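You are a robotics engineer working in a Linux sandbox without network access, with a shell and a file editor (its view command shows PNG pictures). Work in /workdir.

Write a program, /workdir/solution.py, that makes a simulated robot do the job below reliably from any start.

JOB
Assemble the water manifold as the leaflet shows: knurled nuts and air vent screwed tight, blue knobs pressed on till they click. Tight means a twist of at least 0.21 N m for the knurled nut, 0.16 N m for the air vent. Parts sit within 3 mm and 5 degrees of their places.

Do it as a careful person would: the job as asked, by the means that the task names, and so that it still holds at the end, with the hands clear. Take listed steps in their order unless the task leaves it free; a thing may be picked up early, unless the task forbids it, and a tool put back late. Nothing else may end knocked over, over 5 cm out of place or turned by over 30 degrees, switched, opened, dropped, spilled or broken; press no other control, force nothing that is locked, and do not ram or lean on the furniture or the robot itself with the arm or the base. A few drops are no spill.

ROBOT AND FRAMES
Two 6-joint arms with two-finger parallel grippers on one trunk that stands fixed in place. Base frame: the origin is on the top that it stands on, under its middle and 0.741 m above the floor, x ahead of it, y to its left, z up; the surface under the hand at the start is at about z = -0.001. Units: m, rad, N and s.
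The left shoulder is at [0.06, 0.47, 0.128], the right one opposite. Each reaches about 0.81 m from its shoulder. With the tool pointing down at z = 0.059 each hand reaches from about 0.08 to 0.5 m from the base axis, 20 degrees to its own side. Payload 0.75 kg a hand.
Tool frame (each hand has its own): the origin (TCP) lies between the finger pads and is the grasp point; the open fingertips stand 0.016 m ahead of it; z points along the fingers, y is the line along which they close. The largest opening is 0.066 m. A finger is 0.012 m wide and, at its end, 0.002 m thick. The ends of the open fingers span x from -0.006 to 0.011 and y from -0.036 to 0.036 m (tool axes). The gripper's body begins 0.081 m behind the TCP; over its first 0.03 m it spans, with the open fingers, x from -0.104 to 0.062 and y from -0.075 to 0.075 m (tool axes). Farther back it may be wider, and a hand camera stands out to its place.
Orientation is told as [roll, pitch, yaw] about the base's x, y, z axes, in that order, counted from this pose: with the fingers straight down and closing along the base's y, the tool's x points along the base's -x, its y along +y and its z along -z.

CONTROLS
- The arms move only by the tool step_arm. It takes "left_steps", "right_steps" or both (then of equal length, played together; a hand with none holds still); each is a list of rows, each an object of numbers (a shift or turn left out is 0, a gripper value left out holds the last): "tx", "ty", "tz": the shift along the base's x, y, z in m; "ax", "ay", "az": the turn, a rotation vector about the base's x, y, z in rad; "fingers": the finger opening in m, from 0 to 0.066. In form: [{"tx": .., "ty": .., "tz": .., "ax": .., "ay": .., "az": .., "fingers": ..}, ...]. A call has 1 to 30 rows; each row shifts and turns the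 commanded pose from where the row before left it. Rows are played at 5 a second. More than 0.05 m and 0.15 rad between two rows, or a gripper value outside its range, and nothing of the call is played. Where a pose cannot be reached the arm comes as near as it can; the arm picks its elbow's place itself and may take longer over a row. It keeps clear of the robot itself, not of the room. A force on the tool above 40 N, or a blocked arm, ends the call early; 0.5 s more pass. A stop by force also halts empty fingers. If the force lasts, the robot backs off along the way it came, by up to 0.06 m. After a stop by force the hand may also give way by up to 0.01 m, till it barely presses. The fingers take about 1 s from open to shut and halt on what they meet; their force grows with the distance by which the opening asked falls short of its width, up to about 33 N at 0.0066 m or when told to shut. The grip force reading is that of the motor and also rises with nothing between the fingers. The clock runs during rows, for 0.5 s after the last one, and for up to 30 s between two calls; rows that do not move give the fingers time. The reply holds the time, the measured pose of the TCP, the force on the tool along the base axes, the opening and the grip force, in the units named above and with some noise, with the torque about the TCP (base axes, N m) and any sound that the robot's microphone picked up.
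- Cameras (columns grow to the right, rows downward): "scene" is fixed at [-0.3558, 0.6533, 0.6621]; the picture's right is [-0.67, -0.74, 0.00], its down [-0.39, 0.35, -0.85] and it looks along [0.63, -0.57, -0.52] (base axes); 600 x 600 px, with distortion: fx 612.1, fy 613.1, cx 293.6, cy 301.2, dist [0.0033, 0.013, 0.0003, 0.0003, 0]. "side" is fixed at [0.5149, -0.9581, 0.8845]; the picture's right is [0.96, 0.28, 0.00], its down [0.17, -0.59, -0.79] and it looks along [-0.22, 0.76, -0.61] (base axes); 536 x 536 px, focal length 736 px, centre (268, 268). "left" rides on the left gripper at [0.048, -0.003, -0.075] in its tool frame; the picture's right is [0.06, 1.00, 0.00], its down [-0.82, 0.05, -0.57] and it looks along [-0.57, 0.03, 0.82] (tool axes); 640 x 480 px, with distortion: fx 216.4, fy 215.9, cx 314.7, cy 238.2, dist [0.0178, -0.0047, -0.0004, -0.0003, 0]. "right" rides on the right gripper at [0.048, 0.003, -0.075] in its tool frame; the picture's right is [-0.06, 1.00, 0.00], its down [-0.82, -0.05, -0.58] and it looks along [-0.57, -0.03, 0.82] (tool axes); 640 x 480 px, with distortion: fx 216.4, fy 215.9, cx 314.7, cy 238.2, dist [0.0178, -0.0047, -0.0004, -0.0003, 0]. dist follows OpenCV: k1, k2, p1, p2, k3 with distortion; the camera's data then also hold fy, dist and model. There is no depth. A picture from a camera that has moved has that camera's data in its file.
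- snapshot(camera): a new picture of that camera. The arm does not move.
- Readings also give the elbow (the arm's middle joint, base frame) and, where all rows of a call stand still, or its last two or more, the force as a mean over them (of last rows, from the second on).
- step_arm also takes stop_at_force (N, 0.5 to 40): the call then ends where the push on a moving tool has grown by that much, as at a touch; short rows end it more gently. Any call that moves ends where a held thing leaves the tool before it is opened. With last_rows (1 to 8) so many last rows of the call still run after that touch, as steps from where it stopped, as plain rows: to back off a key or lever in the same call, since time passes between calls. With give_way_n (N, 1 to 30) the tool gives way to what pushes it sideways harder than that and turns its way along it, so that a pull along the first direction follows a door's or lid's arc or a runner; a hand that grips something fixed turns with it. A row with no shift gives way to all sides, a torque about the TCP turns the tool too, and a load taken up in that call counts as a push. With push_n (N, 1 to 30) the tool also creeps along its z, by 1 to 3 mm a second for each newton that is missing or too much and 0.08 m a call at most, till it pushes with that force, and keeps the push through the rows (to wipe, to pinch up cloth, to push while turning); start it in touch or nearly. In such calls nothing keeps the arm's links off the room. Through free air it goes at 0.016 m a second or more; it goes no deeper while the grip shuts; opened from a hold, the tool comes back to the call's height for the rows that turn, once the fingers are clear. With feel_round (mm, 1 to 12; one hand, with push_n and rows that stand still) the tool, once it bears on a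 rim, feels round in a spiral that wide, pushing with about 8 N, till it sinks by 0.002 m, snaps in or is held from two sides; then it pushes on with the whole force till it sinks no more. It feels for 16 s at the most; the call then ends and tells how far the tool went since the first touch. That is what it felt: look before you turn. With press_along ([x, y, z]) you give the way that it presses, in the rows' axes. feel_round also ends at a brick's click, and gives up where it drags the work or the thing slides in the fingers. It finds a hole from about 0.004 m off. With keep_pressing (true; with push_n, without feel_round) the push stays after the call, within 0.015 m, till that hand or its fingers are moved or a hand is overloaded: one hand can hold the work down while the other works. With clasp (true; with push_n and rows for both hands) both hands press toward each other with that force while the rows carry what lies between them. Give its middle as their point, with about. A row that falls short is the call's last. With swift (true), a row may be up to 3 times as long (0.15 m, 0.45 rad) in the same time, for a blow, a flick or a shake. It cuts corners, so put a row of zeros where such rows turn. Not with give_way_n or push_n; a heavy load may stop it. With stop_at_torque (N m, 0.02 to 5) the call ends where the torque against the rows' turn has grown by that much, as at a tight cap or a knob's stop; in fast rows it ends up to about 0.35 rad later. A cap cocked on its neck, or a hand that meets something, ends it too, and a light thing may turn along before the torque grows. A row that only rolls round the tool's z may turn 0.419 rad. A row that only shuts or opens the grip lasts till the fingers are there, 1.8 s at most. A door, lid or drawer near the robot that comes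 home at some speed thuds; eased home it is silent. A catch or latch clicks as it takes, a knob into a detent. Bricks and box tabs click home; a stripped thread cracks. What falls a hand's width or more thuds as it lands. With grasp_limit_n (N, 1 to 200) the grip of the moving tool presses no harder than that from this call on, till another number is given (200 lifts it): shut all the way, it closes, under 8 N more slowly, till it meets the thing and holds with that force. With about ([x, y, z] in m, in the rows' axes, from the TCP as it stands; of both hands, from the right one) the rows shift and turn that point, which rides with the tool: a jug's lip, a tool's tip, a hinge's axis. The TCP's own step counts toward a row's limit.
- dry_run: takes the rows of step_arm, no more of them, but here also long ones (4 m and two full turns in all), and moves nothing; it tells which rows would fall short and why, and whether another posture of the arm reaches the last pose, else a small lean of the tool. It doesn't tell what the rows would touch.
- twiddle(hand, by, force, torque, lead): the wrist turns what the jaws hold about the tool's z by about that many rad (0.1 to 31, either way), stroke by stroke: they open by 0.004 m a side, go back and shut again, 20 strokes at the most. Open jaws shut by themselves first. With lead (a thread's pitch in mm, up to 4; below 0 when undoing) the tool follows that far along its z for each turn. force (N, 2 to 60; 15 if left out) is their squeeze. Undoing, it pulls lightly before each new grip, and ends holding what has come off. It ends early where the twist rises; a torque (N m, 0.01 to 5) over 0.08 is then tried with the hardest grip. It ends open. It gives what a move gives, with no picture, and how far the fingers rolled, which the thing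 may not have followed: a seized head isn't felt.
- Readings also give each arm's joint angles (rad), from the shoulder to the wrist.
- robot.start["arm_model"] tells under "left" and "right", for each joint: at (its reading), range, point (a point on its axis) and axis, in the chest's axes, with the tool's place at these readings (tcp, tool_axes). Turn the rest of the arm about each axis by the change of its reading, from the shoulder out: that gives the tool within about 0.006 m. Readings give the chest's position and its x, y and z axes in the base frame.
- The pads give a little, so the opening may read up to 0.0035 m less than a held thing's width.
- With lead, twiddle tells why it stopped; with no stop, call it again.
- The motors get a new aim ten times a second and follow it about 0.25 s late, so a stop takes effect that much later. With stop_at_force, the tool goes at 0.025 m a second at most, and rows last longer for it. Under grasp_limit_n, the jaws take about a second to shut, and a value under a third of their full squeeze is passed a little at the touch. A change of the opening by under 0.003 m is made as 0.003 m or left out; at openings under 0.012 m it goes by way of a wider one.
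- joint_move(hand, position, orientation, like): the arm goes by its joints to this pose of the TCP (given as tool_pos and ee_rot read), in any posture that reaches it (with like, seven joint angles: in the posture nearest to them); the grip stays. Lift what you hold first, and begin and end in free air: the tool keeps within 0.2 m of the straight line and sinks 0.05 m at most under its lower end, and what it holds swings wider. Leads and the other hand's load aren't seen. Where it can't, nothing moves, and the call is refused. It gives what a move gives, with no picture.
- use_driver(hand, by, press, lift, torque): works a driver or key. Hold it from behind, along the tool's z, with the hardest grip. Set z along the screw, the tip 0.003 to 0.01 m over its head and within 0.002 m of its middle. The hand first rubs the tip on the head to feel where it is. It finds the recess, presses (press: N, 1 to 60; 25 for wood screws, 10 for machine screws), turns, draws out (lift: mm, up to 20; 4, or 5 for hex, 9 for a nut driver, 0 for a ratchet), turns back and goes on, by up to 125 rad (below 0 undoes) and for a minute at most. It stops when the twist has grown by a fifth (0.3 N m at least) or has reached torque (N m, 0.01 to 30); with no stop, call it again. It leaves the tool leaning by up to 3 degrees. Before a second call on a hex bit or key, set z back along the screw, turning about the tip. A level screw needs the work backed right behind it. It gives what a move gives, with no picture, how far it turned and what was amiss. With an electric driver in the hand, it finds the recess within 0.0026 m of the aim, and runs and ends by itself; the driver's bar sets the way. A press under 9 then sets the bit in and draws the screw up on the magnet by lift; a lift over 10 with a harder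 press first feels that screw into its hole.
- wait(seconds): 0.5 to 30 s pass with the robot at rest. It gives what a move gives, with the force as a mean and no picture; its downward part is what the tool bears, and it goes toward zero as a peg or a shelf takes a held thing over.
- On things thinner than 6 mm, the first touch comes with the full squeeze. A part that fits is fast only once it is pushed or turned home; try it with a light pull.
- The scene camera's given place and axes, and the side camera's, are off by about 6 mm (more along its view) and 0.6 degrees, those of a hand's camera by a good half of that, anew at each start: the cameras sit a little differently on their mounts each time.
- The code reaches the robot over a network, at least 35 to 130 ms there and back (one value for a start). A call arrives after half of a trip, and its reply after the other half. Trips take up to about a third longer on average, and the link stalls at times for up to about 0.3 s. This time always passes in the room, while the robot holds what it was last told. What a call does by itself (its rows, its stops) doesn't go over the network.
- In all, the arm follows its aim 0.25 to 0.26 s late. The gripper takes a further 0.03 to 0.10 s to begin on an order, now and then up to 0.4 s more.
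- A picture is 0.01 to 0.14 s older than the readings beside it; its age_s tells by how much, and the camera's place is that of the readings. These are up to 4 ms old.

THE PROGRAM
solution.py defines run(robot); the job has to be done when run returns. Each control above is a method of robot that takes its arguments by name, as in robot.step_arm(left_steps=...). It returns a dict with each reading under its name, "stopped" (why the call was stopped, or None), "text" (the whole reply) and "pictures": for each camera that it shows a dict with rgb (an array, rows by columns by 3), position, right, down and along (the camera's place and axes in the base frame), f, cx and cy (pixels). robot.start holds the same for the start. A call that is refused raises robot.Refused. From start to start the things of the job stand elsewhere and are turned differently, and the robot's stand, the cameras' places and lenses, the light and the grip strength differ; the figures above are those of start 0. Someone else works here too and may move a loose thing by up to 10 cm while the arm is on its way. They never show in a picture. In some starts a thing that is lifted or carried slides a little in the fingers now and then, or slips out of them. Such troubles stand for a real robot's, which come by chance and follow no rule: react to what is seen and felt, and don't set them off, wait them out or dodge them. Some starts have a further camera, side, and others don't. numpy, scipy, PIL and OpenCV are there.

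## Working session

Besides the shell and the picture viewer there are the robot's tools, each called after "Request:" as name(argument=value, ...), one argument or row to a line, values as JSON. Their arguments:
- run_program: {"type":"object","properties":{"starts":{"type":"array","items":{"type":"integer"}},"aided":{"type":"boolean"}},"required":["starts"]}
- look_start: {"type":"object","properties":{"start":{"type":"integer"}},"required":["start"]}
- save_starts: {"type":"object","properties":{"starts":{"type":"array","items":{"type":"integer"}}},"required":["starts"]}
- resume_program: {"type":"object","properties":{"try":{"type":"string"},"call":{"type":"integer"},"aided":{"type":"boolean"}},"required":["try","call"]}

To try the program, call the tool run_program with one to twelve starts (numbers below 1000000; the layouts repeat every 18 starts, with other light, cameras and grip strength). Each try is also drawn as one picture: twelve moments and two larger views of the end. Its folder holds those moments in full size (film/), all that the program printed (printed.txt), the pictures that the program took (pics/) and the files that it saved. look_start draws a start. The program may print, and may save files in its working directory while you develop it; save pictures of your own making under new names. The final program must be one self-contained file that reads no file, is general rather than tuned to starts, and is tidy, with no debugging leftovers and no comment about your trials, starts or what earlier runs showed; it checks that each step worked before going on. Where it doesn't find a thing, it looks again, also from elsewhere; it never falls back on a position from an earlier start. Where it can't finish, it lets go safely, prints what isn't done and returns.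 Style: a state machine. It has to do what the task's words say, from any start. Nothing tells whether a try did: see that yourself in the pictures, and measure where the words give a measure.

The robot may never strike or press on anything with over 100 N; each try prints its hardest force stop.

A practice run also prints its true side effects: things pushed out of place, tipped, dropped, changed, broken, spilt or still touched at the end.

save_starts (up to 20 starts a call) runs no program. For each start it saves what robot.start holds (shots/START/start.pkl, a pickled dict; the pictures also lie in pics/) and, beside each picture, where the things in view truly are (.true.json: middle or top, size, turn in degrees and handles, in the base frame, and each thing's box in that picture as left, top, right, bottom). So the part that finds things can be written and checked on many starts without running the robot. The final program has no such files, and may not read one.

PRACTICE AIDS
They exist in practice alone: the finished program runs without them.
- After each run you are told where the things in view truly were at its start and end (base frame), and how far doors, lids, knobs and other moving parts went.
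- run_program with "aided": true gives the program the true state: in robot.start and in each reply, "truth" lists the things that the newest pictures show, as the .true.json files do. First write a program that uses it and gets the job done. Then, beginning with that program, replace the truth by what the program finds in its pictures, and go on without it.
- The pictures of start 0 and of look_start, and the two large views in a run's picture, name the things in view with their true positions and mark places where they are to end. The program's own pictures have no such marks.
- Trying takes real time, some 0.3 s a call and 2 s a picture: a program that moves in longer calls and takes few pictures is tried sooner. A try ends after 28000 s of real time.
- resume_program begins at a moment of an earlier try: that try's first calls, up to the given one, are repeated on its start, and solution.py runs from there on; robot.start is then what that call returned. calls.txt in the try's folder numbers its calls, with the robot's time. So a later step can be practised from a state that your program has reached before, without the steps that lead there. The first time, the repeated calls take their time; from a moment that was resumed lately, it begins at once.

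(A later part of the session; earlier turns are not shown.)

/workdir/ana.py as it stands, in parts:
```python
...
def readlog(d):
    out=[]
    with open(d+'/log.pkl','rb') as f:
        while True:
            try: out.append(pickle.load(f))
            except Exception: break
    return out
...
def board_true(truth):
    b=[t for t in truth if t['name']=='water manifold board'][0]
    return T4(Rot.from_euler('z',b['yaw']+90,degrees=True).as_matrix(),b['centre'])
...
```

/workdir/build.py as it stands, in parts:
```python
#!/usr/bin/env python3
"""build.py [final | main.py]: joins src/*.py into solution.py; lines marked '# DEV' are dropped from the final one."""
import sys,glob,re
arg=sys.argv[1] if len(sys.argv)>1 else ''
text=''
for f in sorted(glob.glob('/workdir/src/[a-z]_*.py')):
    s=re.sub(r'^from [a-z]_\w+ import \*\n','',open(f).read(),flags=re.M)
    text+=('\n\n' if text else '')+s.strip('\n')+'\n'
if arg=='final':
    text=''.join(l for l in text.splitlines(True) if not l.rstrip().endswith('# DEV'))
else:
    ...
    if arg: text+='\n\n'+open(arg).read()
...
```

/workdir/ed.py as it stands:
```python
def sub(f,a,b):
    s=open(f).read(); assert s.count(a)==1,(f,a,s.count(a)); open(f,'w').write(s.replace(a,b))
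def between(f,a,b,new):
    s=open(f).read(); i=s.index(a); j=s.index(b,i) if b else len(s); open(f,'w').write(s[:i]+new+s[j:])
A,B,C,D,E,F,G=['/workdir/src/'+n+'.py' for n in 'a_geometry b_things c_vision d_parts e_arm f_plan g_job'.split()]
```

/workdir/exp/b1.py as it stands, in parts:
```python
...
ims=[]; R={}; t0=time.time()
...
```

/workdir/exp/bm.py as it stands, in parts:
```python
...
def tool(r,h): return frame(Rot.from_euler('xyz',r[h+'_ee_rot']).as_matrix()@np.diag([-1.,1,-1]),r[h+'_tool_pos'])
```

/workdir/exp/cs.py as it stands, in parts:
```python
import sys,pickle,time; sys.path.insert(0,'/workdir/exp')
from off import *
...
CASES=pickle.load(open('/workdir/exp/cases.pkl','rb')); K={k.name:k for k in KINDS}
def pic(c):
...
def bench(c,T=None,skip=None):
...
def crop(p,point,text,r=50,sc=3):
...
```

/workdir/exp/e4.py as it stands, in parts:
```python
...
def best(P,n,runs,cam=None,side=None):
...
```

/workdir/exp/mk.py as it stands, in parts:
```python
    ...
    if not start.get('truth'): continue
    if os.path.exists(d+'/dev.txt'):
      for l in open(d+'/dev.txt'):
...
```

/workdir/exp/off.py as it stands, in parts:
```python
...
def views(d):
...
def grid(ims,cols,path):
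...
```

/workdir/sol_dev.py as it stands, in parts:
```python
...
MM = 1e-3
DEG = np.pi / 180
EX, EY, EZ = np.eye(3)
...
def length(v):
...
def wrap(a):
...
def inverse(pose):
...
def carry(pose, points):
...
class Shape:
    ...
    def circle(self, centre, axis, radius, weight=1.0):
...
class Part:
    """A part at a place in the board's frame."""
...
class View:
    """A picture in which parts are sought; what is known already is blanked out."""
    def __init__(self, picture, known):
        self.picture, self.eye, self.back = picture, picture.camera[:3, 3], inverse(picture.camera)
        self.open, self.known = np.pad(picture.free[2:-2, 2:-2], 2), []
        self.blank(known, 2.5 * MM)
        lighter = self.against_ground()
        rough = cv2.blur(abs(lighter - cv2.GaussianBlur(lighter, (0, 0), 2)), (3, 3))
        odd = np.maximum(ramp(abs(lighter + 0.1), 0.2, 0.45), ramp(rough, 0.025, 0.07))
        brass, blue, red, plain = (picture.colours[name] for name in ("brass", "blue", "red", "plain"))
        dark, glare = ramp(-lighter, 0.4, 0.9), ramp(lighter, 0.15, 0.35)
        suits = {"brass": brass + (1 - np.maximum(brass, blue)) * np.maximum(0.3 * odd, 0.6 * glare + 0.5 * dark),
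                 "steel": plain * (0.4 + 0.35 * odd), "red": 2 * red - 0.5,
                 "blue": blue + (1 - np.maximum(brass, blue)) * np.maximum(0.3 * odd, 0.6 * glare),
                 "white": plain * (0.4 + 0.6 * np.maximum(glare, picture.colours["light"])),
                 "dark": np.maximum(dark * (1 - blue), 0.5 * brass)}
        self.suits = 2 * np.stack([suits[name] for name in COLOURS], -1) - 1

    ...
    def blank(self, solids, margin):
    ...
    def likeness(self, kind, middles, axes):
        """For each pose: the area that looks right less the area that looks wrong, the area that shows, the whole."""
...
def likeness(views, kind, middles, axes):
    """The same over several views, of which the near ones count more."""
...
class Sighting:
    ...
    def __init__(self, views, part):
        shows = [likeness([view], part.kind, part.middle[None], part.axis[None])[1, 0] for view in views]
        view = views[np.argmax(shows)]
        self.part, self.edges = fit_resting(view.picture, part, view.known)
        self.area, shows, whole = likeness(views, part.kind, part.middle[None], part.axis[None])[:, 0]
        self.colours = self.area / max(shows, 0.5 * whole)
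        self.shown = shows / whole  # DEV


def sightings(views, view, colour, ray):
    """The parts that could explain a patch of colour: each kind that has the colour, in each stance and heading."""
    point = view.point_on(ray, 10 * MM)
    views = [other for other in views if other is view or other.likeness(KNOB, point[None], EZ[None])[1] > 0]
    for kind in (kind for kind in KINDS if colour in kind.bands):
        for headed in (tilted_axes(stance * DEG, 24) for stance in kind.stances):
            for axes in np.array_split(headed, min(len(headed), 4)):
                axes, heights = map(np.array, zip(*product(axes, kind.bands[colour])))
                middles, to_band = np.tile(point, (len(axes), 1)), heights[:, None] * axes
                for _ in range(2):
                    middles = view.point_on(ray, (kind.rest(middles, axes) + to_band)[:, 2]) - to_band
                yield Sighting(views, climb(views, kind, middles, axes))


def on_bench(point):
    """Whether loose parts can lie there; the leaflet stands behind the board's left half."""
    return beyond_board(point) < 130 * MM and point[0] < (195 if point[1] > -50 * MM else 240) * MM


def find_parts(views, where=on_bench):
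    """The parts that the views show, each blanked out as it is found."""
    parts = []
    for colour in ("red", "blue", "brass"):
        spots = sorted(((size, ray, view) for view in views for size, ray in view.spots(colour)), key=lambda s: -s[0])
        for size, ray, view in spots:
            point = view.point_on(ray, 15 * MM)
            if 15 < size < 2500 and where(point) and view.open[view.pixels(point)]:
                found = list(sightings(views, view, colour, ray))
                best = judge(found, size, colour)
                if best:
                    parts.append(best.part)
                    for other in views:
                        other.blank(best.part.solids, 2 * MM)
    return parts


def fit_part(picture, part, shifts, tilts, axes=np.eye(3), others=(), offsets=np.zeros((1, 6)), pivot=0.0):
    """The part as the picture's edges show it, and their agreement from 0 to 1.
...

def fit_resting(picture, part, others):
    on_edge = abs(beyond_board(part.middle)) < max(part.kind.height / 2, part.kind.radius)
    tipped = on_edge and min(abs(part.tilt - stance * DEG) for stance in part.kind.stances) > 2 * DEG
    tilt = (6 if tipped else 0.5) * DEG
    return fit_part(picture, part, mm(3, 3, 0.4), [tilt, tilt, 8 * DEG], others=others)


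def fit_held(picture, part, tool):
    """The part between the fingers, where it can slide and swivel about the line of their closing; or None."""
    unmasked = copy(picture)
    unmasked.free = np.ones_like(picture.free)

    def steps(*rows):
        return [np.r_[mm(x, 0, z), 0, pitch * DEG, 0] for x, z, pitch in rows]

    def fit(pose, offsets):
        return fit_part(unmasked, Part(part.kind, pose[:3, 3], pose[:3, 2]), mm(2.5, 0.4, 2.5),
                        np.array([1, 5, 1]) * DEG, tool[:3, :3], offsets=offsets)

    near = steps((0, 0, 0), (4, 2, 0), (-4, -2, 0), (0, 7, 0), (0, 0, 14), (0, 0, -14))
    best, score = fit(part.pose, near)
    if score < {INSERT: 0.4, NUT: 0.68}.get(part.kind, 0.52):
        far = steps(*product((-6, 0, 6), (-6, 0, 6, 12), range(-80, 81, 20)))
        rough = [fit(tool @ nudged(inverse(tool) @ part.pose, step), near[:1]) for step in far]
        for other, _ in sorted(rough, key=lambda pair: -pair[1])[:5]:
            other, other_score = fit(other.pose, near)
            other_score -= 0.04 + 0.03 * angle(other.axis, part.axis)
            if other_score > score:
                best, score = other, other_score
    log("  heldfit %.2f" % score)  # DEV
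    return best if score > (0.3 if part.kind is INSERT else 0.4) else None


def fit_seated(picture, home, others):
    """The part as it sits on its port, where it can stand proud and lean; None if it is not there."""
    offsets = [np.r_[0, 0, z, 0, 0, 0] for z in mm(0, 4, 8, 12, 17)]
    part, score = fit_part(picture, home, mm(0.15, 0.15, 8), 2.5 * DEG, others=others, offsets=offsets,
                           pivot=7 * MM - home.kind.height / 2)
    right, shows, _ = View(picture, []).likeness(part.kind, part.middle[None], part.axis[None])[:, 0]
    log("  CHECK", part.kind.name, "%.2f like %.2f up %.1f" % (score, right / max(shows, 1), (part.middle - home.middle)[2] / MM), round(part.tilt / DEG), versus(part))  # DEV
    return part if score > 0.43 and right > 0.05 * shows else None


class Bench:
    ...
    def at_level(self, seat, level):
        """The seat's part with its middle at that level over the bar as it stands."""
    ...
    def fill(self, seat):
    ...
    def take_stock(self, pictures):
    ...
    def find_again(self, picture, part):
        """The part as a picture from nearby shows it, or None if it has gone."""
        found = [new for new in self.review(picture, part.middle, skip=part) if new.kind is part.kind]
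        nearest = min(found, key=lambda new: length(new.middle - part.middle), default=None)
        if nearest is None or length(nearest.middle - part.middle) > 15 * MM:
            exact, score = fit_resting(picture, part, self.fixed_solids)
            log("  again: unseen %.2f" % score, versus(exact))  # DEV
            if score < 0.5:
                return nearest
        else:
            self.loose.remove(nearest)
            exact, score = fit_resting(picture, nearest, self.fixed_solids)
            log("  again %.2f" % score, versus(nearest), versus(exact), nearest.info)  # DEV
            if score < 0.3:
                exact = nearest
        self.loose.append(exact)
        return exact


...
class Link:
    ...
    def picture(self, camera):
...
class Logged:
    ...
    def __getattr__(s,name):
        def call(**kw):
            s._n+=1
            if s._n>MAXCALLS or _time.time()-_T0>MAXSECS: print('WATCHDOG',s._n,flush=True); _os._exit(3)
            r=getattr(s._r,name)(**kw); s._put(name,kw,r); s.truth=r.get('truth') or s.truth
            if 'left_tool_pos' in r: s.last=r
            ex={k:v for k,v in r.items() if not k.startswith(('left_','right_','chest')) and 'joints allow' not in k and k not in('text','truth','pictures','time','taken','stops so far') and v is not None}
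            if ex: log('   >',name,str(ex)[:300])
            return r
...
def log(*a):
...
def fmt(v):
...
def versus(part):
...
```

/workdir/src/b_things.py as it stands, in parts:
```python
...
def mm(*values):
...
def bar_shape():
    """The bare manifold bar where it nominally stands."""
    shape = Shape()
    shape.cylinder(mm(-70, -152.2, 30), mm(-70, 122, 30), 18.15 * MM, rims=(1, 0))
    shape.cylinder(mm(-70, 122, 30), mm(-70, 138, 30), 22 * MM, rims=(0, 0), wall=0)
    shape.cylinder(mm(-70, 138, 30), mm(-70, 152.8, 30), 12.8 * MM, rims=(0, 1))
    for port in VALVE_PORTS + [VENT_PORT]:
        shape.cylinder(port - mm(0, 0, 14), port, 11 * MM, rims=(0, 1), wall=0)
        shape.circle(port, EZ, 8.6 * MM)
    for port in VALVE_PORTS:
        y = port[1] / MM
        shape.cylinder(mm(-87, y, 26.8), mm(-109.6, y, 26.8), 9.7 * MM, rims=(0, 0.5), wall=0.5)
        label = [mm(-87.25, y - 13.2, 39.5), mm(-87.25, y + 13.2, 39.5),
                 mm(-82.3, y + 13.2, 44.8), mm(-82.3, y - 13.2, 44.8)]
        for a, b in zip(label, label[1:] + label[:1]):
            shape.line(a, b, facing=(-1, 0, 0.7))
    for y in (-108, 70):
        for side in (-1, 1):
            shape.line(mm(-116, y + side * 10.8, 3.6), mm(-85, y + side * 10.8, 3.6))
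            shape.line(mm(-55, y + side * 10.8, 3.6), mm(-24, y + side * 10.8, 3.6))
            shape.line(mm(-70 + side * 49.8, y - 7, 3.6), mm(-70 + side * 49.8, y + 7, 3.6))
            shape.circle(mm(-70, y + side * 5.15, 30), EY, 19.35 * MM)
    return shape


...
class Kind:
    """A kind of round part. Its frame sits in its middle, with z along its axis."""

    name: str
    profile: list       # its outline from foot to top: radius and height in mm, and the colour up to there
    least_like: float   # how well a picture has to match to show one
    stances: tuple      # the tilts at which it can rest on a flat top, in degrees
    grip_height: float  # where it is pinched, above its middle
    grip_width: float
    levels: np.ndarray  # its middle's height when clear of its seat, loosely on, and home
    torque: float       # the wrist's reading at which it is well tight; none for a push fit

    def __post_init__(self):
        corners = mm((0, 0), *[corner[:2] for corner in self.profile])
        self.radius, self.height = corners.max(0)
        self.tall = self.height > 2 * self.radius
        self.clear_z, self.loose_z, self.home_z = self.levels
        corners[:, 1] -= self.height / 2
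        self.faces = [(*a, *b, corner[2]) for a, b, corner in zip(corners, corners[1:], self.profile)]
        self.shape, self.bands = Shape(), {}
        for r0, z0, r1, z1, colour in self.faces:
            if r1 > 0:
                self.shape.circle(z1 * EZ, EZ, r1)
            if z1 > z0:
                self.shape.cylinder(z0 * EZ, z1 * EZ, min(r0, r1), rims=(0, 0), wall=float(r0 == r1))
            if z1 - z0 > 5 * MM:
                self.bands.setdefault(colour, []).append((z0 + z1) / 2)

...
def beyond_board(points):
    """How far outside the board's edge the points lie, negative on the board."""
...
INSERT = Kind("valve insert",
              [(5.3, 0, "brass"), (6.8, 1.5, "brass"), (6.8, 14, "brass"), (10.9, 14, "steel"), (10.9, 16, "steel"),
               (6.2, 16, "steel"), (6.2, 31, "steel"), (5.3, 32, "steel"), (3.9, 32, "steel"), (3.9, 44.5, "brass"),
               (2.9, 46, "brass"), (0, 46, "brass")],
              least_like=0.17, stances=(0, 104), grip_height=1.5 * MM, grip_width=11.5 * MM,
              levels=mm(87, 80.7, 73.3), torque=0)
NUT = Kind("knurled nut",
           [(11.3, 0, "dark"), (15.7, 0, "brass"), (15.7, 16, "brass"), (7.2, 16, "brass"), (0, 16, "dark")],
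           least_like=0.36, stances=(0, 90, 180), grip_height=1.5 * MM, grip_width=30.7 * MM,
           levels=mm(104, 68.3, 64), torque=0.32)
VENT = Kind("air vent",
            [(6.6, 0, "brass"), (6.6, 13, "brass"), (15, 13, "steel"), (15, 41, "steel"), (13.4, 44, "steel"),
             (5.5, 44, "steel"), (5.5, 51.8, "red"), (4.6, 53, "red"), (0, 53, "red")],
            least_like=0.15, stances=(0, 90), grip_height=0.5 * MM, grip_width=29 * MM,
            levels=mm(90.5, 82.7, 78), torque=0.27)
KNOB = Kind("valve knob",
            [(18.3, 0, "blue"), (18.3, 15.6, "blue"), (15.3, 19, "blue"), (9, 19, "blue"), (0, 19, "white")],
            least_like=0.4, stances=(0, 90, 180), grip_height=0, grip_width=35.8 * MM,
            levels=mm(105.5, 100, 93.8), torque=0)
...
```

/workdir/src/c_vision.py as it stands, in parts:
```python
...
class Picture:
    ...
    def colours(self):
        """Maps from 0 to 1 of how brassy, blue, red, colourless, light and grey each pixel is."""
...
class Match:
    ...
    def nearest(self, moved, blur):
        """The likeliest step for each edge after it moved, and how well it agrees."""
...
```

```bash
cd /workdir && python3 - <<'E'
from ed import *
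import re
sub(B,'''            shape.circle(mm(-70, y + side * 5.15, 30), EY, 19.35 * MM)
''','''            shape.circle(mm(-70, y + side * 5.15, 30), EY, 19.35 * MM)
            shape.solids += [(mm(-70 + side * x, y, 0), mm(-70 + side * x, y, 3.4), 11 * MM) for x in (13, 26, 39)]
''')
sub(B,'''    least_like: float   # how well a picture has to match to show one
''','''    least_fit: float    # the share of its edges that a picture of it shows at the least
''')
s=open(B).read()
for a,b in(('0.17','0.33'),('0.36','0.45'),('0.15','0.29'),('0.4','0.45')): s=s.replace('least_like=%s,'%a,'least_fit=%s,'%b)
open(B,'w').write(s)
sub(B,'''        for r0, z0, r1, z1, colour in self.faces:
            if r1 > 0:
''','''        bends = np.diff(np.arctan2(*np.diff(corners, axis=0).T), append=-np.pi / 2)
        for (r0, z0, r1, z1, colour), bend in zip(self.faces, bends):
            if abs(bend) > 30 * DEG:
''')
between(D,'''                found = list(sightings''','''    return parts
''','''                best = likeliest(list(sightings(views, view, colour, ray)))
                if best:
                    parts.append(best.part)
                    for other in views:
                        other.blank(best.part.solids, 2 * MM)
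''')
sub(D,'''        self.shown = shows / whole  # DEV
''','''        self.convincing = self.colours > 0.15 and self.edges > part.kind.least_fit and shows > 0.3 * whole
        self.upset = not part.kind.tall and part.tilt > 50 * DEG
        self.part.info = "q %.2f e %.2f shows %.2f" % (self.colours, self.edges, shows / whole)  # DEV
''')
sub(D,'''def on_bench''','''def likeliest(found):
    most = max(sighting.area for sighting in found)
    return max((sighting for sighting in found if sighting.convincing and sighting.area > 0.3 * most),
               key=lambda sighting: sighting.area / most + 2 * sighting.edges - 0.15 * sighting.upset, default=None)


def on_bench''')
between(D,'def fit_resting','def fit_held','''def fit_resting(picture, part, others):
    on_edge = -3 * MM < beyond_board(part.middle) < max(part.kind.height / 2, part.kind.radius)
    tilt = (5 if on_edge else 0.5) * DEG
    headings = (0, -15, 15, -30, 30) if np.sin(part.tilt) > 0.7 else (0,)
    return fit_part(picture, part, mm(3, 3, 0.4), [tilt, tilt, 12 * DEG], others=others,
                    offsets=np.outer(headings, np.eye(6)[5] * DEG))


''')
between(D,'''        nearest = min(found''',None,'''        nearest = min(found, key=lambda new: length(new.middle - part.middle), default=None)
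        if not nearest or length(nearest.middle - part.middle) > 15 * MM:
            exact, score = fit_resting(picture, part, self.fixed_solids)
            log("  again: unseen %.2f" % score, versus(exact))  # DEV
            if score > 0.5:
                self.loose.append(exact)
                return exact
        if nearest: log("  again", nearest.info, versus(nearest))  # DEV
        return nearest
''')
E
sed -i "s/elif t=='again' and .*/elif t=='again' and (float(w[5])<.4 or B and abs(vec(B[0])).max()>3): say=l[len(n)+1:][:75]/" odd.py
python3 build.py; export OMP_NUM_THREADS=1; python3 exp/b1.py | cut -c1-190
```

```text
1891 lines
018_20:165  nut [153.7 125.0 6.0] 30 -> ('[0.8 -0.8 0.0]', 30) [('air vent', '[96.7 253.7 15.0]', 'q 0.30 e 0.41 shows 0.41')]
021_36:406 vent [-165.8 -199.0 11.0] 107 -> ('[0.7 -0.9 -2.4]', 93) []
021_43:109 sert [-77.6 200.3 23.0] 0 -> ('[-0.4 0.8 -0.1]', 0) [('valve insert', '[34.2 252.9 8.8]', 'q 0.36 e 0.51 shows 0.32')]
021_48:547 knob [-164.1 -161.4 6.0] 15 -> ('[2.1 0.6 -0.5]', 163) []
022_1:182  nut [144.4 251.5 8.0] 0 -> ('[-3.2 1.5 -0.5]', 0) []
022_13:62 sert [-94.0 229.0 23.0] 0 -> ('[2.2 0.9 -0.2]', 0) [('valve insert', '[35.3 225.6 8.8]', 'q 0.39 e 0.66 shows 0.44')]
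022_13:336 vent [117.0 -253.0 15.0] 90 -> ('[-1.6 -0.6 -0.7]', 89) [('valve insert', '[154.5 -404.2 0.9]', 'q 0.28 e 0.39 shows 0.46')]
022_13:458 knob [27.0 125.0 10.0] 0 -> ('[1.3 0.2 -0.6]', 0) [('valve insert', '[-68.2 68.2 8.9]', 'q 0.86 e 0.40 shows 0.43')]
022_41:293  nut [135.0 -152.0 8.0] 0 -> ('[1.3 1.6 0.2]', 0) [('valve knob', '[211.7 -107.8 10.3]', 'q 0.23 e 0.69 shows 0.44')]
022_6:165  nut [160.5 239.5 5.0] 19 -> ('[0.3 -0.5 -0.5]', 19) [('air vent', '[91.8 184.5 15.0]', 'q 0.38 e 0.33 shows 0.47')]
022_9:28 sert [-148.4 258.4 23.0] 0 -> ('[2.7 1.4 -0.2]', 0) []
022_9:103 sert [-41.9 196.0 23.0] 0 -> ('[1.2 0.6 -0.2]', 0) [('air vent', '[28.9 224.9 26.5]', 'q 0.23 e 0.46 shows 0.39')]
022_9:126 sert [7.0 25.2 23.0] 0 -> ('[1.1 0.8 -0.2]', 1) [('valve insert', '[108.0 85.1 8.8]', 'q 0.54 e 0.50 shows 0.47')]
valve insert 106 [[1.0, 2.3, 3.0], [0.4, 1.1, 2.2]]
knurled nut 102 [[1.0, 2.0, 3.6], [0.2, 0.5, 5.0]]
air vent 14 [[1.7, 2.6, 2.8], [0.3, 0.6, 14.1]]
valve knob 65 [[1.2, 1.9, 2.6], [0.4, 1.4, 148.3]]
secs 276
```

View /workdir/v/a.png

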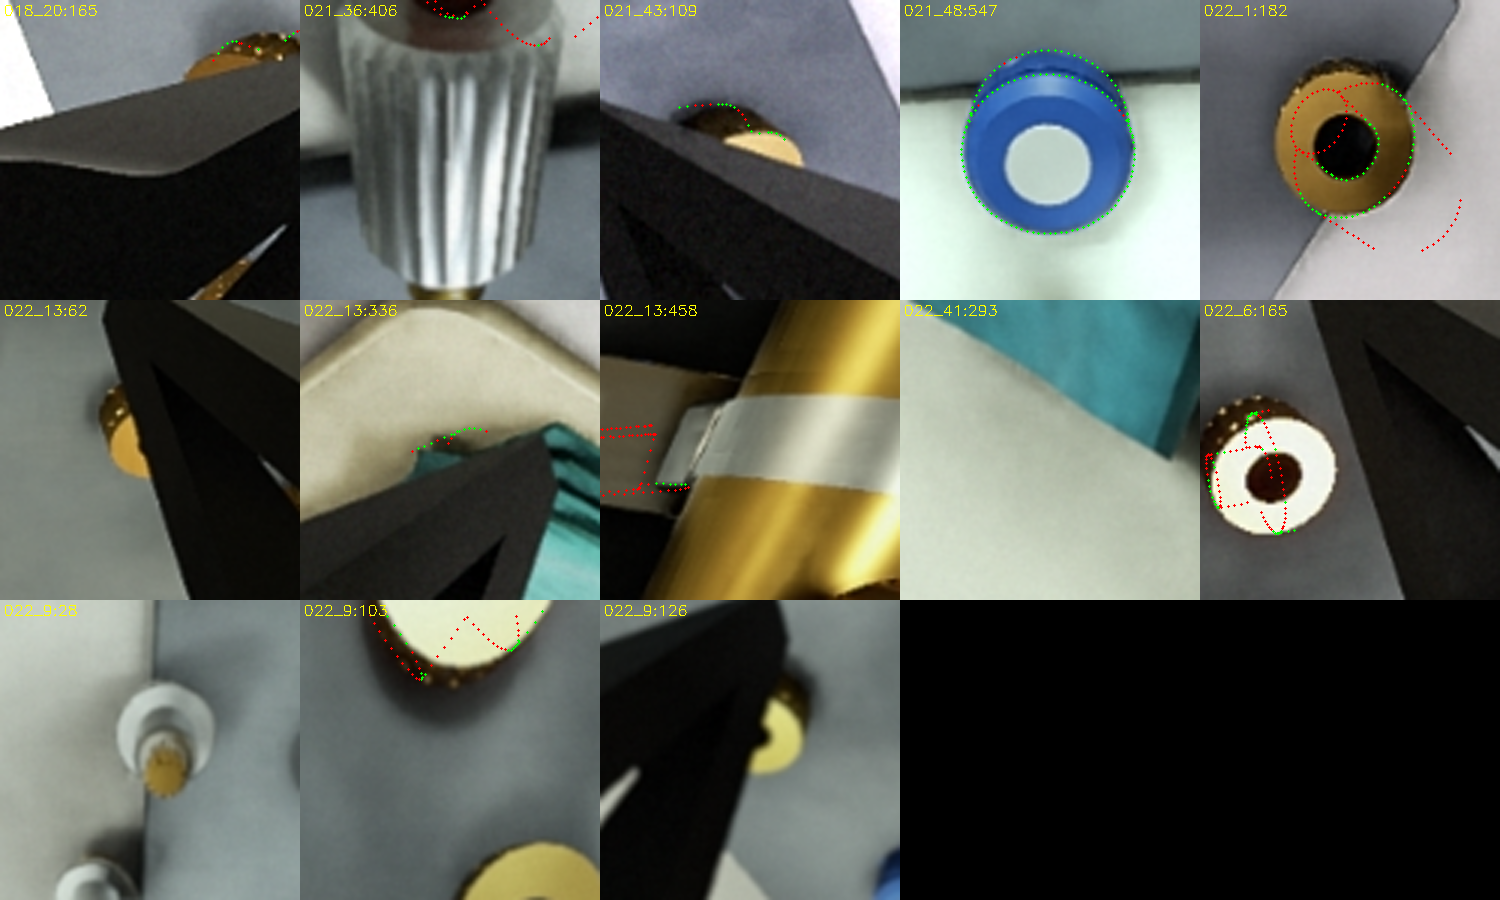

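```bash
cd /workdir && python3 - <<'E'
from ed import *
between(D,'''        shows = [likeness([view]''','def sightings','''        areas, shows, wholes = np.hstack([likeness([view], part.kind, part.middle[None], part.axis[None])
                                          for view in views])
        best = shows.argmax()
        self.part, self.edges = fit_resting(views[best].picture, part, views[best].known)
        self.area, self.upset = areas.sum(), not part.kind.tall and part.tilt > 50 * DEG
        self.convincing = (shows[best] > 0.5 * wholes[best] and self.area > 0.15 * shows.sum()
                           and self.edges > part.kind.least_fit)
        self.part.info = "q %.2f e %.2f shows %.2f" % (self.area / max(shows.sum(), 1), self.edges, shows[best] / wholes[best])  # DEV


''')
sub(D,'0.15 * sighting.upset','0.4 * sighting.upset')
sub(D,'''"white": plain * (0.4 + 0.6 * np.maximum(glare, picture.colours["light"])),''','''"white": plain * (0.6 + 0.4 * np.maximum(glare, picture.colours["light"])),''')
E
cat > exp/b4.py <<'E'
# survey benchmark
from cs import *
groups={}; seen={}; R={}; ims=[]; t0=time.time(); n=0
for c in CASES:
    if c['tag']=='survey': groups.setdefault((c['run'],c['group']),[]).append(c)
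for key,cs in groups.items():
    seen[key[0]]=seen.get(key[0],0)+1; c=cs[-1]; name='%s:%d'%(c['run'].replace('_start','_'),c['n'])
    if seen[key[0]]>5 or [a for a in sys.argv[1:] if a[0]!='-' and a not in name]: continue
    TR=list({(t[0],tuple(np.round(t[1]/.004))):t for x in cs for t in x['truth']}.values()); b=bench(c,TR); P=[pic(x) for x in cs]; b.take_stock(P); n+=1
    TR=[t for t in TR if t[1][2]<.045]
    def shot(pt,text):
        p=max(P,key=lambda p:View(p,b.fixed_solids).likeness(KNOB,pt[None],EZ[None])[1,0]/length(p.camera[:3,3]-pt)**2); p.fits=[]; ims.append(crop(p,pt,name+text))
    for q in b.loose:
        t=min(TR,key=lambda u:length(q.middle-u[1])+(u[0]!=q.kind.name)); err=length(q.middle-t[1])/MM+99*(t[0]!=q.kind.name)
        if err>6 or abs(t[2]-q.tilt/DEG)>15: print(name,'BAD',q.kind.name,fmt(q.middle),round(q.tilt/DEG),q.info,'|',t[0][-4:],fmt(t[1]),t[2]); shot(q.middle,' bad')
        else: R.setdefault(q.kind.name,[]).append((err,float(q.info.split()[1]),float(q.info.split()[3])))
    for t in TR:
        if min([length(q.middle-t[1]) for q in b.loose if q.kind.name==t[0]]+[1])>.02: print(name,'MISS',t[0],fmt(t[1]),t[2]); shot(t[1],' miss')
for k,v in R.items(): print(k,len(v),np.percentile(v,[0,5,50,100],axis=0).T.round(2).tolist())
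print('secs each',round((time.time()-t0)/n,1),n)
if ims: grid(ims[:20],5,'/workdir/v/b.png')
E
python3 build.py; export OMP_NUM_THREADS=1; (timeout 570 python3 exp/b1.py > v/b1.txt & timeout 570 python3 exp/b4.py > v/b4.txt; wait); cut -c1-170 v/b1.txt v/b4.txt | head -70
```

```text
1891 lines
018_29:116 sert [-88.8 240.6 22.0] 0 -> ('[1.0 0.9 1.0]', 0) [('valve insert', '[48.1 229.0 8.8]', 'q 0.58 e 0.48 shows 0.55')]
021_36:406 vent [-165.8 -199.0 11.0] 107 -> ('[0.7 -0.9 -2.4]', 93) []
021_41:190  nut [49.0 127.0 8.0] 0 -> ('[-1.3 0.8 -0.2]', 0) [('valve insert', '[137.4 122.2 8.1]', 'q 0.56 e 0.47 shows 0.60')]
021_48:28 sert [-204.4 226.4 1.0] 104 -> ('[-2.5 0.7 0.3]', 105) [('air vent', '[-152.3 107.6 12.4]', 'q 0.30 e 0.33 shows 0.74')]
022_1:182  nut [144.4 251.5 8.0] 0 -> ('[-3.2 1.5 -0.5]', 0) []
022_41:192  nut [50.0 127.0 8.0] 0 -> ('[-0.6 0.9 -0.1]', 0) [('valve insert', '[135.2 112.8 8.0]', 'q 0.62 e 0.47 shows 0.51')]
022_9:28 sert [-148.4 258.4 23.0] 0 -> ('[2.7 1.4 -0.2]', 0) []
valve insert 106 [[1.0, 2.3, 3.0], [0.4, 1.1, 2.2]]
knurled nut 102 [[1.0, 2.0, 3.6], [0.2, 0.5, 5.0]]
air vent 14 [[1.7, 2.6, 2.8], [0.3, 0.6, 14.1]]
valve knob 65 [[1.2, 1.9, 2.6], [0.4, 1.3, 2.5]]
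secs 308
018_23:22 BAD valve insert [-43.5 248.3 23.0] 0 q 0.41 e 0.56 shows 1.00 | sert [-38.0 255.0 23.0] 0
air vent 48 [[0.22, 0.47, 1.43, 3.69], [0.32, 0.33, 0.42, 0.56], [0.34, 0.39, 0.53, 0.77]]
valve knob 209 [[0.43, 0.58, 1.26, 3.59], [0.42, 0.67, 0.89, 0.98], [0.57, 0.64, 0.79, 0.95]]
knurled nut 150 [[0.1, 0.23, 0.95, 4.59], [0.22, 0.45, 0.79, 0.95], [0.57, 0.78, 0.89, 0.96]]
valve insert 121 [[0.11, 0.4, 1.22, 3.23], [0.28, 0.33, 0.44, 0.71], [0.47, 0.55, 0.7, 0.81]]
secs each 8.1 53
```

```bash
cd /workdir
cat > exp/b5.py <<'E'
# seated check benchmark
from cs import *
import re
R={}; ims=[]; LAST=[]
sol_dev.log=lambda *a:LAST.append(' '.join(map(str,a)))
def test(p,b,s,c,name):
    home=b.at_level(s,s.kind.home_z); p.fits=[]; got=fit_seated(p,home,b.fixed_solids)
    e,q,up,tilt=map(float,re.search(r'([\d.]+) like (\S+) up (\S+) (\d+)',LAST[-1]).groups())
    T=[t for t in c['truth'] if t[0]==s.kind.name and length(t[1]-home.middle)<.02]
    R.setdefault((s.kind.name,bool(T)),[]).append((e,q)+((up-(T[0][1]-home.middle)[2]/MM,tilt-T[0][2]) if T else ()))
    if bool(got)!=bool(T) or T and abs(up-(T[0][1]-home.middle)[2]/MM)>2.7:
        print(name,LAST[-1],'|',T and (fmt(T[0][1]-home.middle),T[0][2])); ims.append(crop(p,home.middle,name))
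for c in CASES:
    name='%s:%d'%(c['run'].replace('_start','_'),c['n'])
    if c['tag']!='check': continue
    kind=K[c['kind']]; tool=c['cam']@inverse(c['mount']); p=pic(c)
    at=carry(inverse(c['bar']),tool[:3,3]); b=bench(c,skip=at)
    s=min([s for s in b.seats if s.kind is kind],key=lambda s:length((s.middle-at)[:2])); test(p,b,s,c,name)
    if any(t[0]==kind.name and length(t[1]-b.at_level(s,kind.home_z).middle)<.004 for t in c['truth']):
        b.fill(s); nxt={INSERT:NUT,NUT:KNOB}.get(kind)
        for o in b.open_seats:
            if o.kind is nxt and length((o.middle-s.middle)[:2])<.01 or o.kind in(kind,VENT) and length((o.middle-s.middle)[:2])<.065: test(p,b,o,c,name)
for k,v in sorted(R.items()): print(k,len(v),np.percentile(v,[0,5,50,95,100],axis=0).T.round(2).tolist())
if ims: grid(ims[:15],5,'/workdir/v/a.png')
E
export OMP_NUM_THREADS=1; timeout 570 python3 exp/b5.py | cut -c1-200 | tail -40
```

```text
021_38:80   CHECK valve insert 0.69 like 0.39 up 2.4 1  | ('[1.2 -0.5 -0.5]', 1)
021_40:478   CHECK air vent 0.81 like 0.42 up 3.2 1  | ('[-1.6 -0.6 6.1]', 0)
('air vent', False) 33 [[0.1, 0.1, 0.14, 0.19, 0.22], [-1.48, -1.38, -1.0, -0.72, -0.68]]
('air vent', True) 24 [[0.72, 0.75, 0.82, 0.86, 0.87], [0.32, 0.35, 0.42, 0.48, 0.49], [-2.9, -2.62, -1.72, -0.87, -0.58], [1.0, 1.0, 1.0, 1.0, 1.0]]
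('knurled nut', False) 126 [[0.18, 0.2, 0.29, 0.37, 0.41], [-0.13, 0.04, 0.16, 0.28, 0.8]]
('knurled nut', True) 66 [[0.7, 0.75, 0.82, 0.88, 0.89], [0.43, 0.45, 0.61, 0.78, 0.79], [-0.65, -0.6, 0.22, 1.17, 1.54], [0.0, 0.0, 1.0, 1.0, 2.0]]
('valve insert', False) 58 [[0.16, 0.18, 0.22, 0.42, 0.52], [-0.9, -0.82, -0.69, -0.37, -0.11]]
('valve insert', True) 80 [[0.59, 0.63, 0.68, 0.72, 0.74], [0.34, 0.36, 0.41, 0.46, 0.48], [-1.16, -0.62, 0.49, 2.28, 2.94], [-2.0, -1.0, 0.0, 1.0, 1.0]]
('valve knob', False) 98 [[0.11, 0.13, 0.18, 0.28, 0.33], [-0.99, -0.82, -0.66, -0.44, -0.41]]
('valve knob', True) 44 [[0.49, 0.59, 0.75, 0.84, 0.86], [0.36, 0.44, 0.72, 0.88, 0.9], [-1.09, -0.74, 0.13, 1.14, 1.16], [0.0, 1.0, 1.0, 2.0, 2.0]]
```

View /workdir/v/a.png

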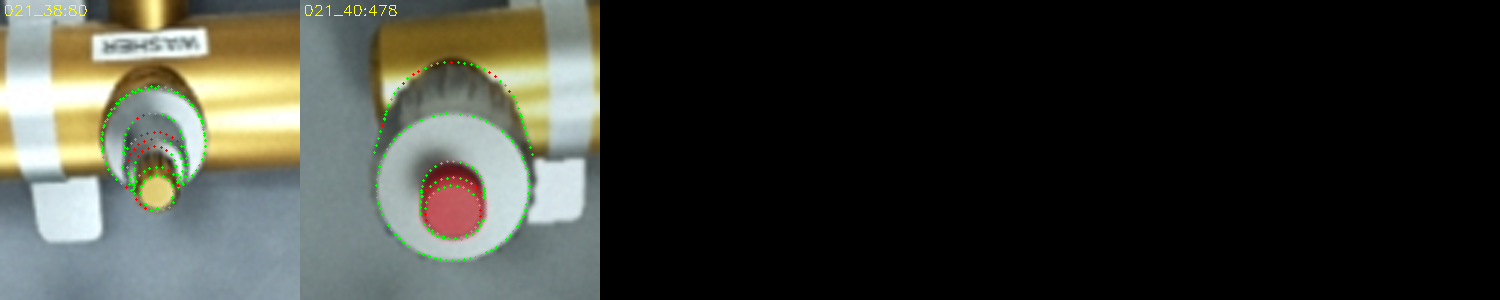

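```bash
cd /workdir && cat > exp/b6.py <<'E'
from cs import *
import dataclasses
D=[]
for c in CASES:
    if c['tag']=='check' and c['kind']=='air vent':
        tool=c['cam']@inverse(c['mount']); b=bench(c,skip=carry(inverse(c['bar']),tool[:3,3])); D.append((pic(c),b,[t for t in c['truth'] if t[0]=='air vent'][0]))
for r,rc,rb in((13.4,5.5,15),(13.2,5.5,15),(13.0,5.5,15),(12.8,5.5,15),(13.0,5.4,14.9),(13.1,5.4,15)):
    k=dataclasses.replace(VENT,profile=[(6.6, 0, "brass"), (6.6, 13, "brass"), (rb, 13, "steel"), (rb, 41, "steel"), (r, 44, "steel"),(rc, 44, "steel"), (rc, 51.8, "red"), (rc-.9, 53, "red"), (0, 53, "red")])
    k.shape.circles=[c for c in k.shape.circles if abs(c[0][2]-.0145)>1e-4]
    o=[]
    for p,b,t in D:
        home=Part(k,carry(b.bar,mm(-70,-136,78))); offsets = [np.r_[0, 0, z, 0, 0, 0] for z in mm(0, 4, 8)]
        part, score = fit_part(p, home, mm(0.15, 0.15, 8), 2.5 * DEG, others=b.fixed_solids, offsets=offsets,pivot=7 * MM - home.kind.height / 2)
        o.append((score,(part.middle-t[1])[2]/MM,part.tilt/DEG))
    print(r,rc,rb,np.mean(o,0).round(2),np.std(o,0).round(2))
E
export OMP_NUM_THREADS=1; timeout 570 python3 exp/b6.py; W=150 ./sl.sh 022_start8 172 415 | grep -v "heldfit\|width\|the torque grew" | head -70
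```

```text
13.4 5.5 15 [ 0.81 -1.81  0.88] [0.03 0.63 0.19]
13.2 5.5 15 [ 0.83 -0.64  0.24] [0.03 0.62 0.13]
13.0 5.5 15 [0.83 0.54 0.46] [0.04 0.62 0.2 ]
12.8 5.5 15 [0.81 1.73 1.1 ] [0.04 0.62 0.23]
13.0 5.4 14.9 [0.84 0.74 0.58] [0.03 0.62 0.18]
13.1 5.4 15 [0.82 0.11 0.27] [0.03 0.62 0.16]
173 proud [-0.3 0.5 0.1] [ 1. -2.2 14.9]
174 == SCREW t311 real 374 cpu 14
180 stroke 5.39 w 30.6 [2.9 0.2 4.0] [ 0.7 0.3 -0.2] 0.02
185 stroke 5.38 w 30.6 [2.2 0.2 3.2] [ 1.2 2.3 -0.8] 0.03
190 stroke 5.39 w 30.6 [1.9 -0.0 2.9] [ 1.1 -0.6 -1.4] -0.01
196 stroke 3.29 e grew by the amount aske w 30.6 [2.2 3.1 2.9] [-1.2 3.2 -2.1] -0.02
200 tighten 0.29 0.38 0.36 w 30.2
205 CHECK knurled nut 0.89 like 0.60 up -0.3 0 err[-0.6 0.6 -0.3] t0/0
205 move l ed nut [78.9 253.9 8.0] t0 -> seat 40 cost 2.0 pitch 0 lean 0/0 open 48
207 again 0.89 err[-0.7 0.3 0.0] t0/0 err[-0.9 0.8 0.2] t0/0 brass 948 q 0.98 shows 1.00 rival 0.73 knurled nut 180
216 held 0.86 [2.8 -0.1 11.5] change [0.3 -0.1 -0.7] 0.0 err[0.2 0.5 -0.0] t0/0
219 proud [0.5 -0.0 0.1] [ 0.4 -1.7 5. ]
220 == SCREW t405 real 557 cpu 16
226 stroke 5.39 w 31.0 [-0.2 0.1 1.5] [-0.6 2.3 -0.9] 0.01
231 stroke 5.38 w 30.6 [1.5 -0.0 1.0] [-1.3 1.8 -2.6] 0.03
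236 stroke 5.39 w 30.8 [0.6 -0.3 0.7] [ 0.7 -1.1 0.1] 0.07
242 stroke 3.02 e grew by the amount aske w 30.6 [0.5 0.6 0.7] [-1.2 3.3 0.6] -0.01
248 tighten 0.19 0.23 0.28 0.35 0.43 w 30.2
253 CHECK knurled nut 0.87 like 0.68 up -0.4 1 err[-0.4 0.4 -0.6] t1/0
253 move r ed nut [54.1 -14.2 8.0] t0 -> seat -80 cost 2.8 pitch 0 lean 0/0 open 48
259 again 0.88 err[0.6 0.9 0.0] t0/0 err[0.4 1.2 -0.2] t0/0 brass 916 q 0.97 shows 1.00 rival 0.74 knurled nut 180
270 TROUBLE the fingers missed the knurled nut
270 == RECOVER t501 real 722 cpu 18
273 == SURVEY t505 real 724 cpu 18
289 move l ed nut [38.2 70.8 8.0] t0 -> seat -20 cost 3.3 pitch 0 lean 0/0 open 48
291 again 0.93 err[1.2 1.3 0.0] t0/0 err[0.8 1.6 -0.1] t0/0 brass 932 q 0.99 shows 1.00 rival 0.74 knurled nut 180
300 held 0.82 [3.1 -0.1 11.6] change [-0.5 -0.1 -1.8] 0.3 err[0.3 0.8 0.9] t0/0
303 proud [0.6 -0.0 -0.2] [ 2.7 -6.8 13.6]
304 == SCREW t564 real 783 cpu 21
312 stroke 5.39 w 30.4 [-1.6 0.8 -2.0] [-1.3 1.3 -4.7] 0.03
318 stroke 4.75 e grew by the amount aske w 30.6 [-0.4 -0.0 -1.4] [-1.1 3. 0.2] -0.01
332 tighten 0.05 0.12 0.1 0.06 0.11 0.1 0.14 0.11 0.15 0.16 0.19 0.12 0.15 w 30.2
337 stroke 5.38 w 31.4 [-0.3 -0.2 -2.3] [ 1. -4.4 -0.1] 0.08
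343 stroke 3.34 e grew by the amount aske w 31.2 [-0.2 3.2 -3.5] [-1.3 2.6 1.3] 0.03
357 tighten 0.08 0.09 0.09 0.1 0.14 0.18 0.17 0.14 0.17 0.16 0.18 0.17 0.29 w 30.0
362 CHECK knurled nut 0.87 like 0.68 up 0.2 1 err[-0.2 0.2 -0.7] t1/0
362 == SCREW t650 real 1031 cpu 22
372 stroke 0.16 e grew by the amount aske w 31.0 [0.4 -2.2 -1.9] [ 0.8 0.3 -4.1] 0.05
386 tighten 0.03 0.06 0.06 0.06 0.1 0.09 0.13 0.12 0.14 0.12 0.2 0.18 0.21 w 30.0
392 stroke 0.14 e grew by the amount aske w 30.6 [0.2 -3.1 -1.8] [ 0.1 -0.8 0.4] 0.11
395 tighten 0.37 0.37 w 30.2
400 CHECK knurled nut 0.88 like 0.74 up -0.1 1 err[0.3 0.4 0.3] t1/0
400 move l ed nut [112.1 66.4 8.0] t0 -> seat -80 cost 6.1 pitch 0 lean 0/0 open 48
402 again 0.90 err[1.0 1.8 0.0] t0/0 err[0.9 1.9 0.2] t0/0 brass 943 q 0.99 shows 1.00 rival 0.73 knurled nut 180
411 held 0.82 [4.3 0.2 11.2] change [1.2 0.2 -3.3] 0.9 err[0.2 -0.3 0.6] t1/1
414 proud [1.5 -0.7 9.8] [ 1.1 -3.8 15.7]
415 > SANK [-0.0007, 0.0013, -0.0102]
```

```bash
cd /workdir && python3 - <<'E'
from ed import *
sub(B,'''(13.4, 44, "steel"),
             (5.5, 44, "steel"), (5.5, 51.8, "red"), (4.6, 53, "red")''','''(13.1, 44, "steel"),
             (5.4, 44, "steel"), (5.4, 51.8, "red"), (4.5, 53, "red")''')
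sub(B,'abs(bend) > 30 * DEG','abs(bend) > 35 * DEG')
sub(D,'''    return part if score > 0.43 and right > 0.05 * shows else None''','''    return part if score > 0.4 and score + right / max(shows, 1) > 0.8 else None''')
E
cat > exp/y1.py <<'E'
# overtravel of screwed parts (true yaw) against the last torque readings
import sys,glob,re; sys.path.insert(0,'/workdir/exp')
from off import *
for d in sorted(sum([glob.glob('runs/'+a+'*') for a in sys.argv[1:]],[])):
    L={n:r for n,name,kw,r in ana.readlog(d) if name!='note'}; B=ana.board_true(L[0]['truth']); out=[]
    def state(n):
        while 'left_tool_pos' not in L[n]: n-=1
        return L[n]
    def tyaw(n):
        R=Rotation.from_euler('xyz',state(n)[side+'_ee_rot']).as_matrix(); return np.arctan2(R[1,1],R[0,1])/DEG
    def yaw(n):
        T=[t for t in L[n]['truth'] if t['name'][-3:]==kind]; return min(T,key=lambda t:length((np.array(t['centre'])-state(n)[side+'_tool_pos'])*[1,1,.5]))['yaw']
    T=None
    for l in open(d+'/dev.txt'):
        w=l.split(); n=int(w[0]) if w[0].isdigit() else 0
        if len(w)<3: continue
        if w[1]=='move': side={'l':'left','r':'right'}[w[2]]; kind=re.search(r'(\w\w\w) \[',l).group(1)
        if w[1]=='held' and kind in('nut','ent'): y0=yaw(n); t0=tyaw(n)
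        if w[1]=='proud' and kind in('nut','ent'): y0+=tyaw(n)-t0; t0=tyaw(n)
        if w[1]=='tighten': T=w[2:-2]; W=w[-1]
        if w[1]=='CHECK' and kind in('nut','ent'):
            if T is None: y0=yaw(n)
            else: out.append('%s %3.0f (%d:%s)'%(kind[0],wrap((y0-yaw(n))*DEG)/DEG,len(T),' '.join(x[1:] for x in T[-2:]))); T=None
    print(d[5:].replace('_start','_').ljust(6),' '.join(out))
E
python3 build.py; OMP_NUM_THREADS=1 python3 exp/y1.py 021 022
```

```text
1891 lines
021_36 n   5 (2:.34 .41) n  58 (4:.39 .42) n  20 (2:.36 .4) n   4 (2:.32 .38) e -173 (2:.27 .37)
021_38 n  21 (3:.43 .41) n   5 (2:.32 .38) n   6 (2:.32 .44) n   5 (2:.32 .4) e -12 (6:.3 .27)
021_40 n   5 (4:.36 .43) n   6 (3:.32 .38) n 111 (13:.09 .26) n 116 (3:.33 .34) n   6 (4:.32 .37) e  -8 (11:.33 .33)
021_41 n   4 (3:.35 .4) n   3 (3:.36 .36) n   5 (3:.36 .33)
021_43 n   5 (3:.37 .39) n  20 (3:.41 .4) n   6 (2:.33 .5) n   5 (3:.34 .46) e  -8 (2:.29 .36)
021_48 n   5 (2:.35 .34) n   0 (4:.39 .38) n   4 (2:.34 .4) n   5 (6:.33 .34) e -11 (7:.27 .31)
022_1  n   4 (4:.33 .34) n  11 (3:.39 .38) n   4 (3:.43 .46) n   8 (6:.37 .43) e  -7 (8:.3 .35)
022_10 n   4 (7:.33 .32) n   2 (7:.36 .39) n   5 (4:.36 .36) n   8 (2:.35 .62) e -12 (8:.27 .3)
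022_11 n   5 (3:.38 .38) n   6 (2:.35 .54) n  12 (2:.34 .45) n   5 (3:.32 .41)
022_13 n   3 (3:.35 .38) n   1 (2:.37 .38) n   2 (3:.33 .4) n   2 (4:.35 .38) e  -5 (2:.31 .32)
022_41 n  -0 (3:.45 .44) n   3 (4:.32 .38) n  -1 (2:.36 .49) n   6 (2:.33 .39) e  -8 (5:.27 .31)
022_6  n   8 (5:.43 .42) n   4 (2:.33 .37) n   6 (3:.38 .49) n   1 (4:.44 .45) e  -6 (4:.34 .37)
022_8  n   5 (3:.38 .36) n   3 (5:.35 .43) n   2 (13:.17 .29) n   2 (2:.37 .37) n   9 (3:.37 .38) e  -6 (12:.27 .33)
022_9  n   5 (2:.33 .42) n  -0 (5:.34 .32) n   9 (3:.33 .39) n   5 (11:.32 .33) e -11 (8:.29 .27)
```

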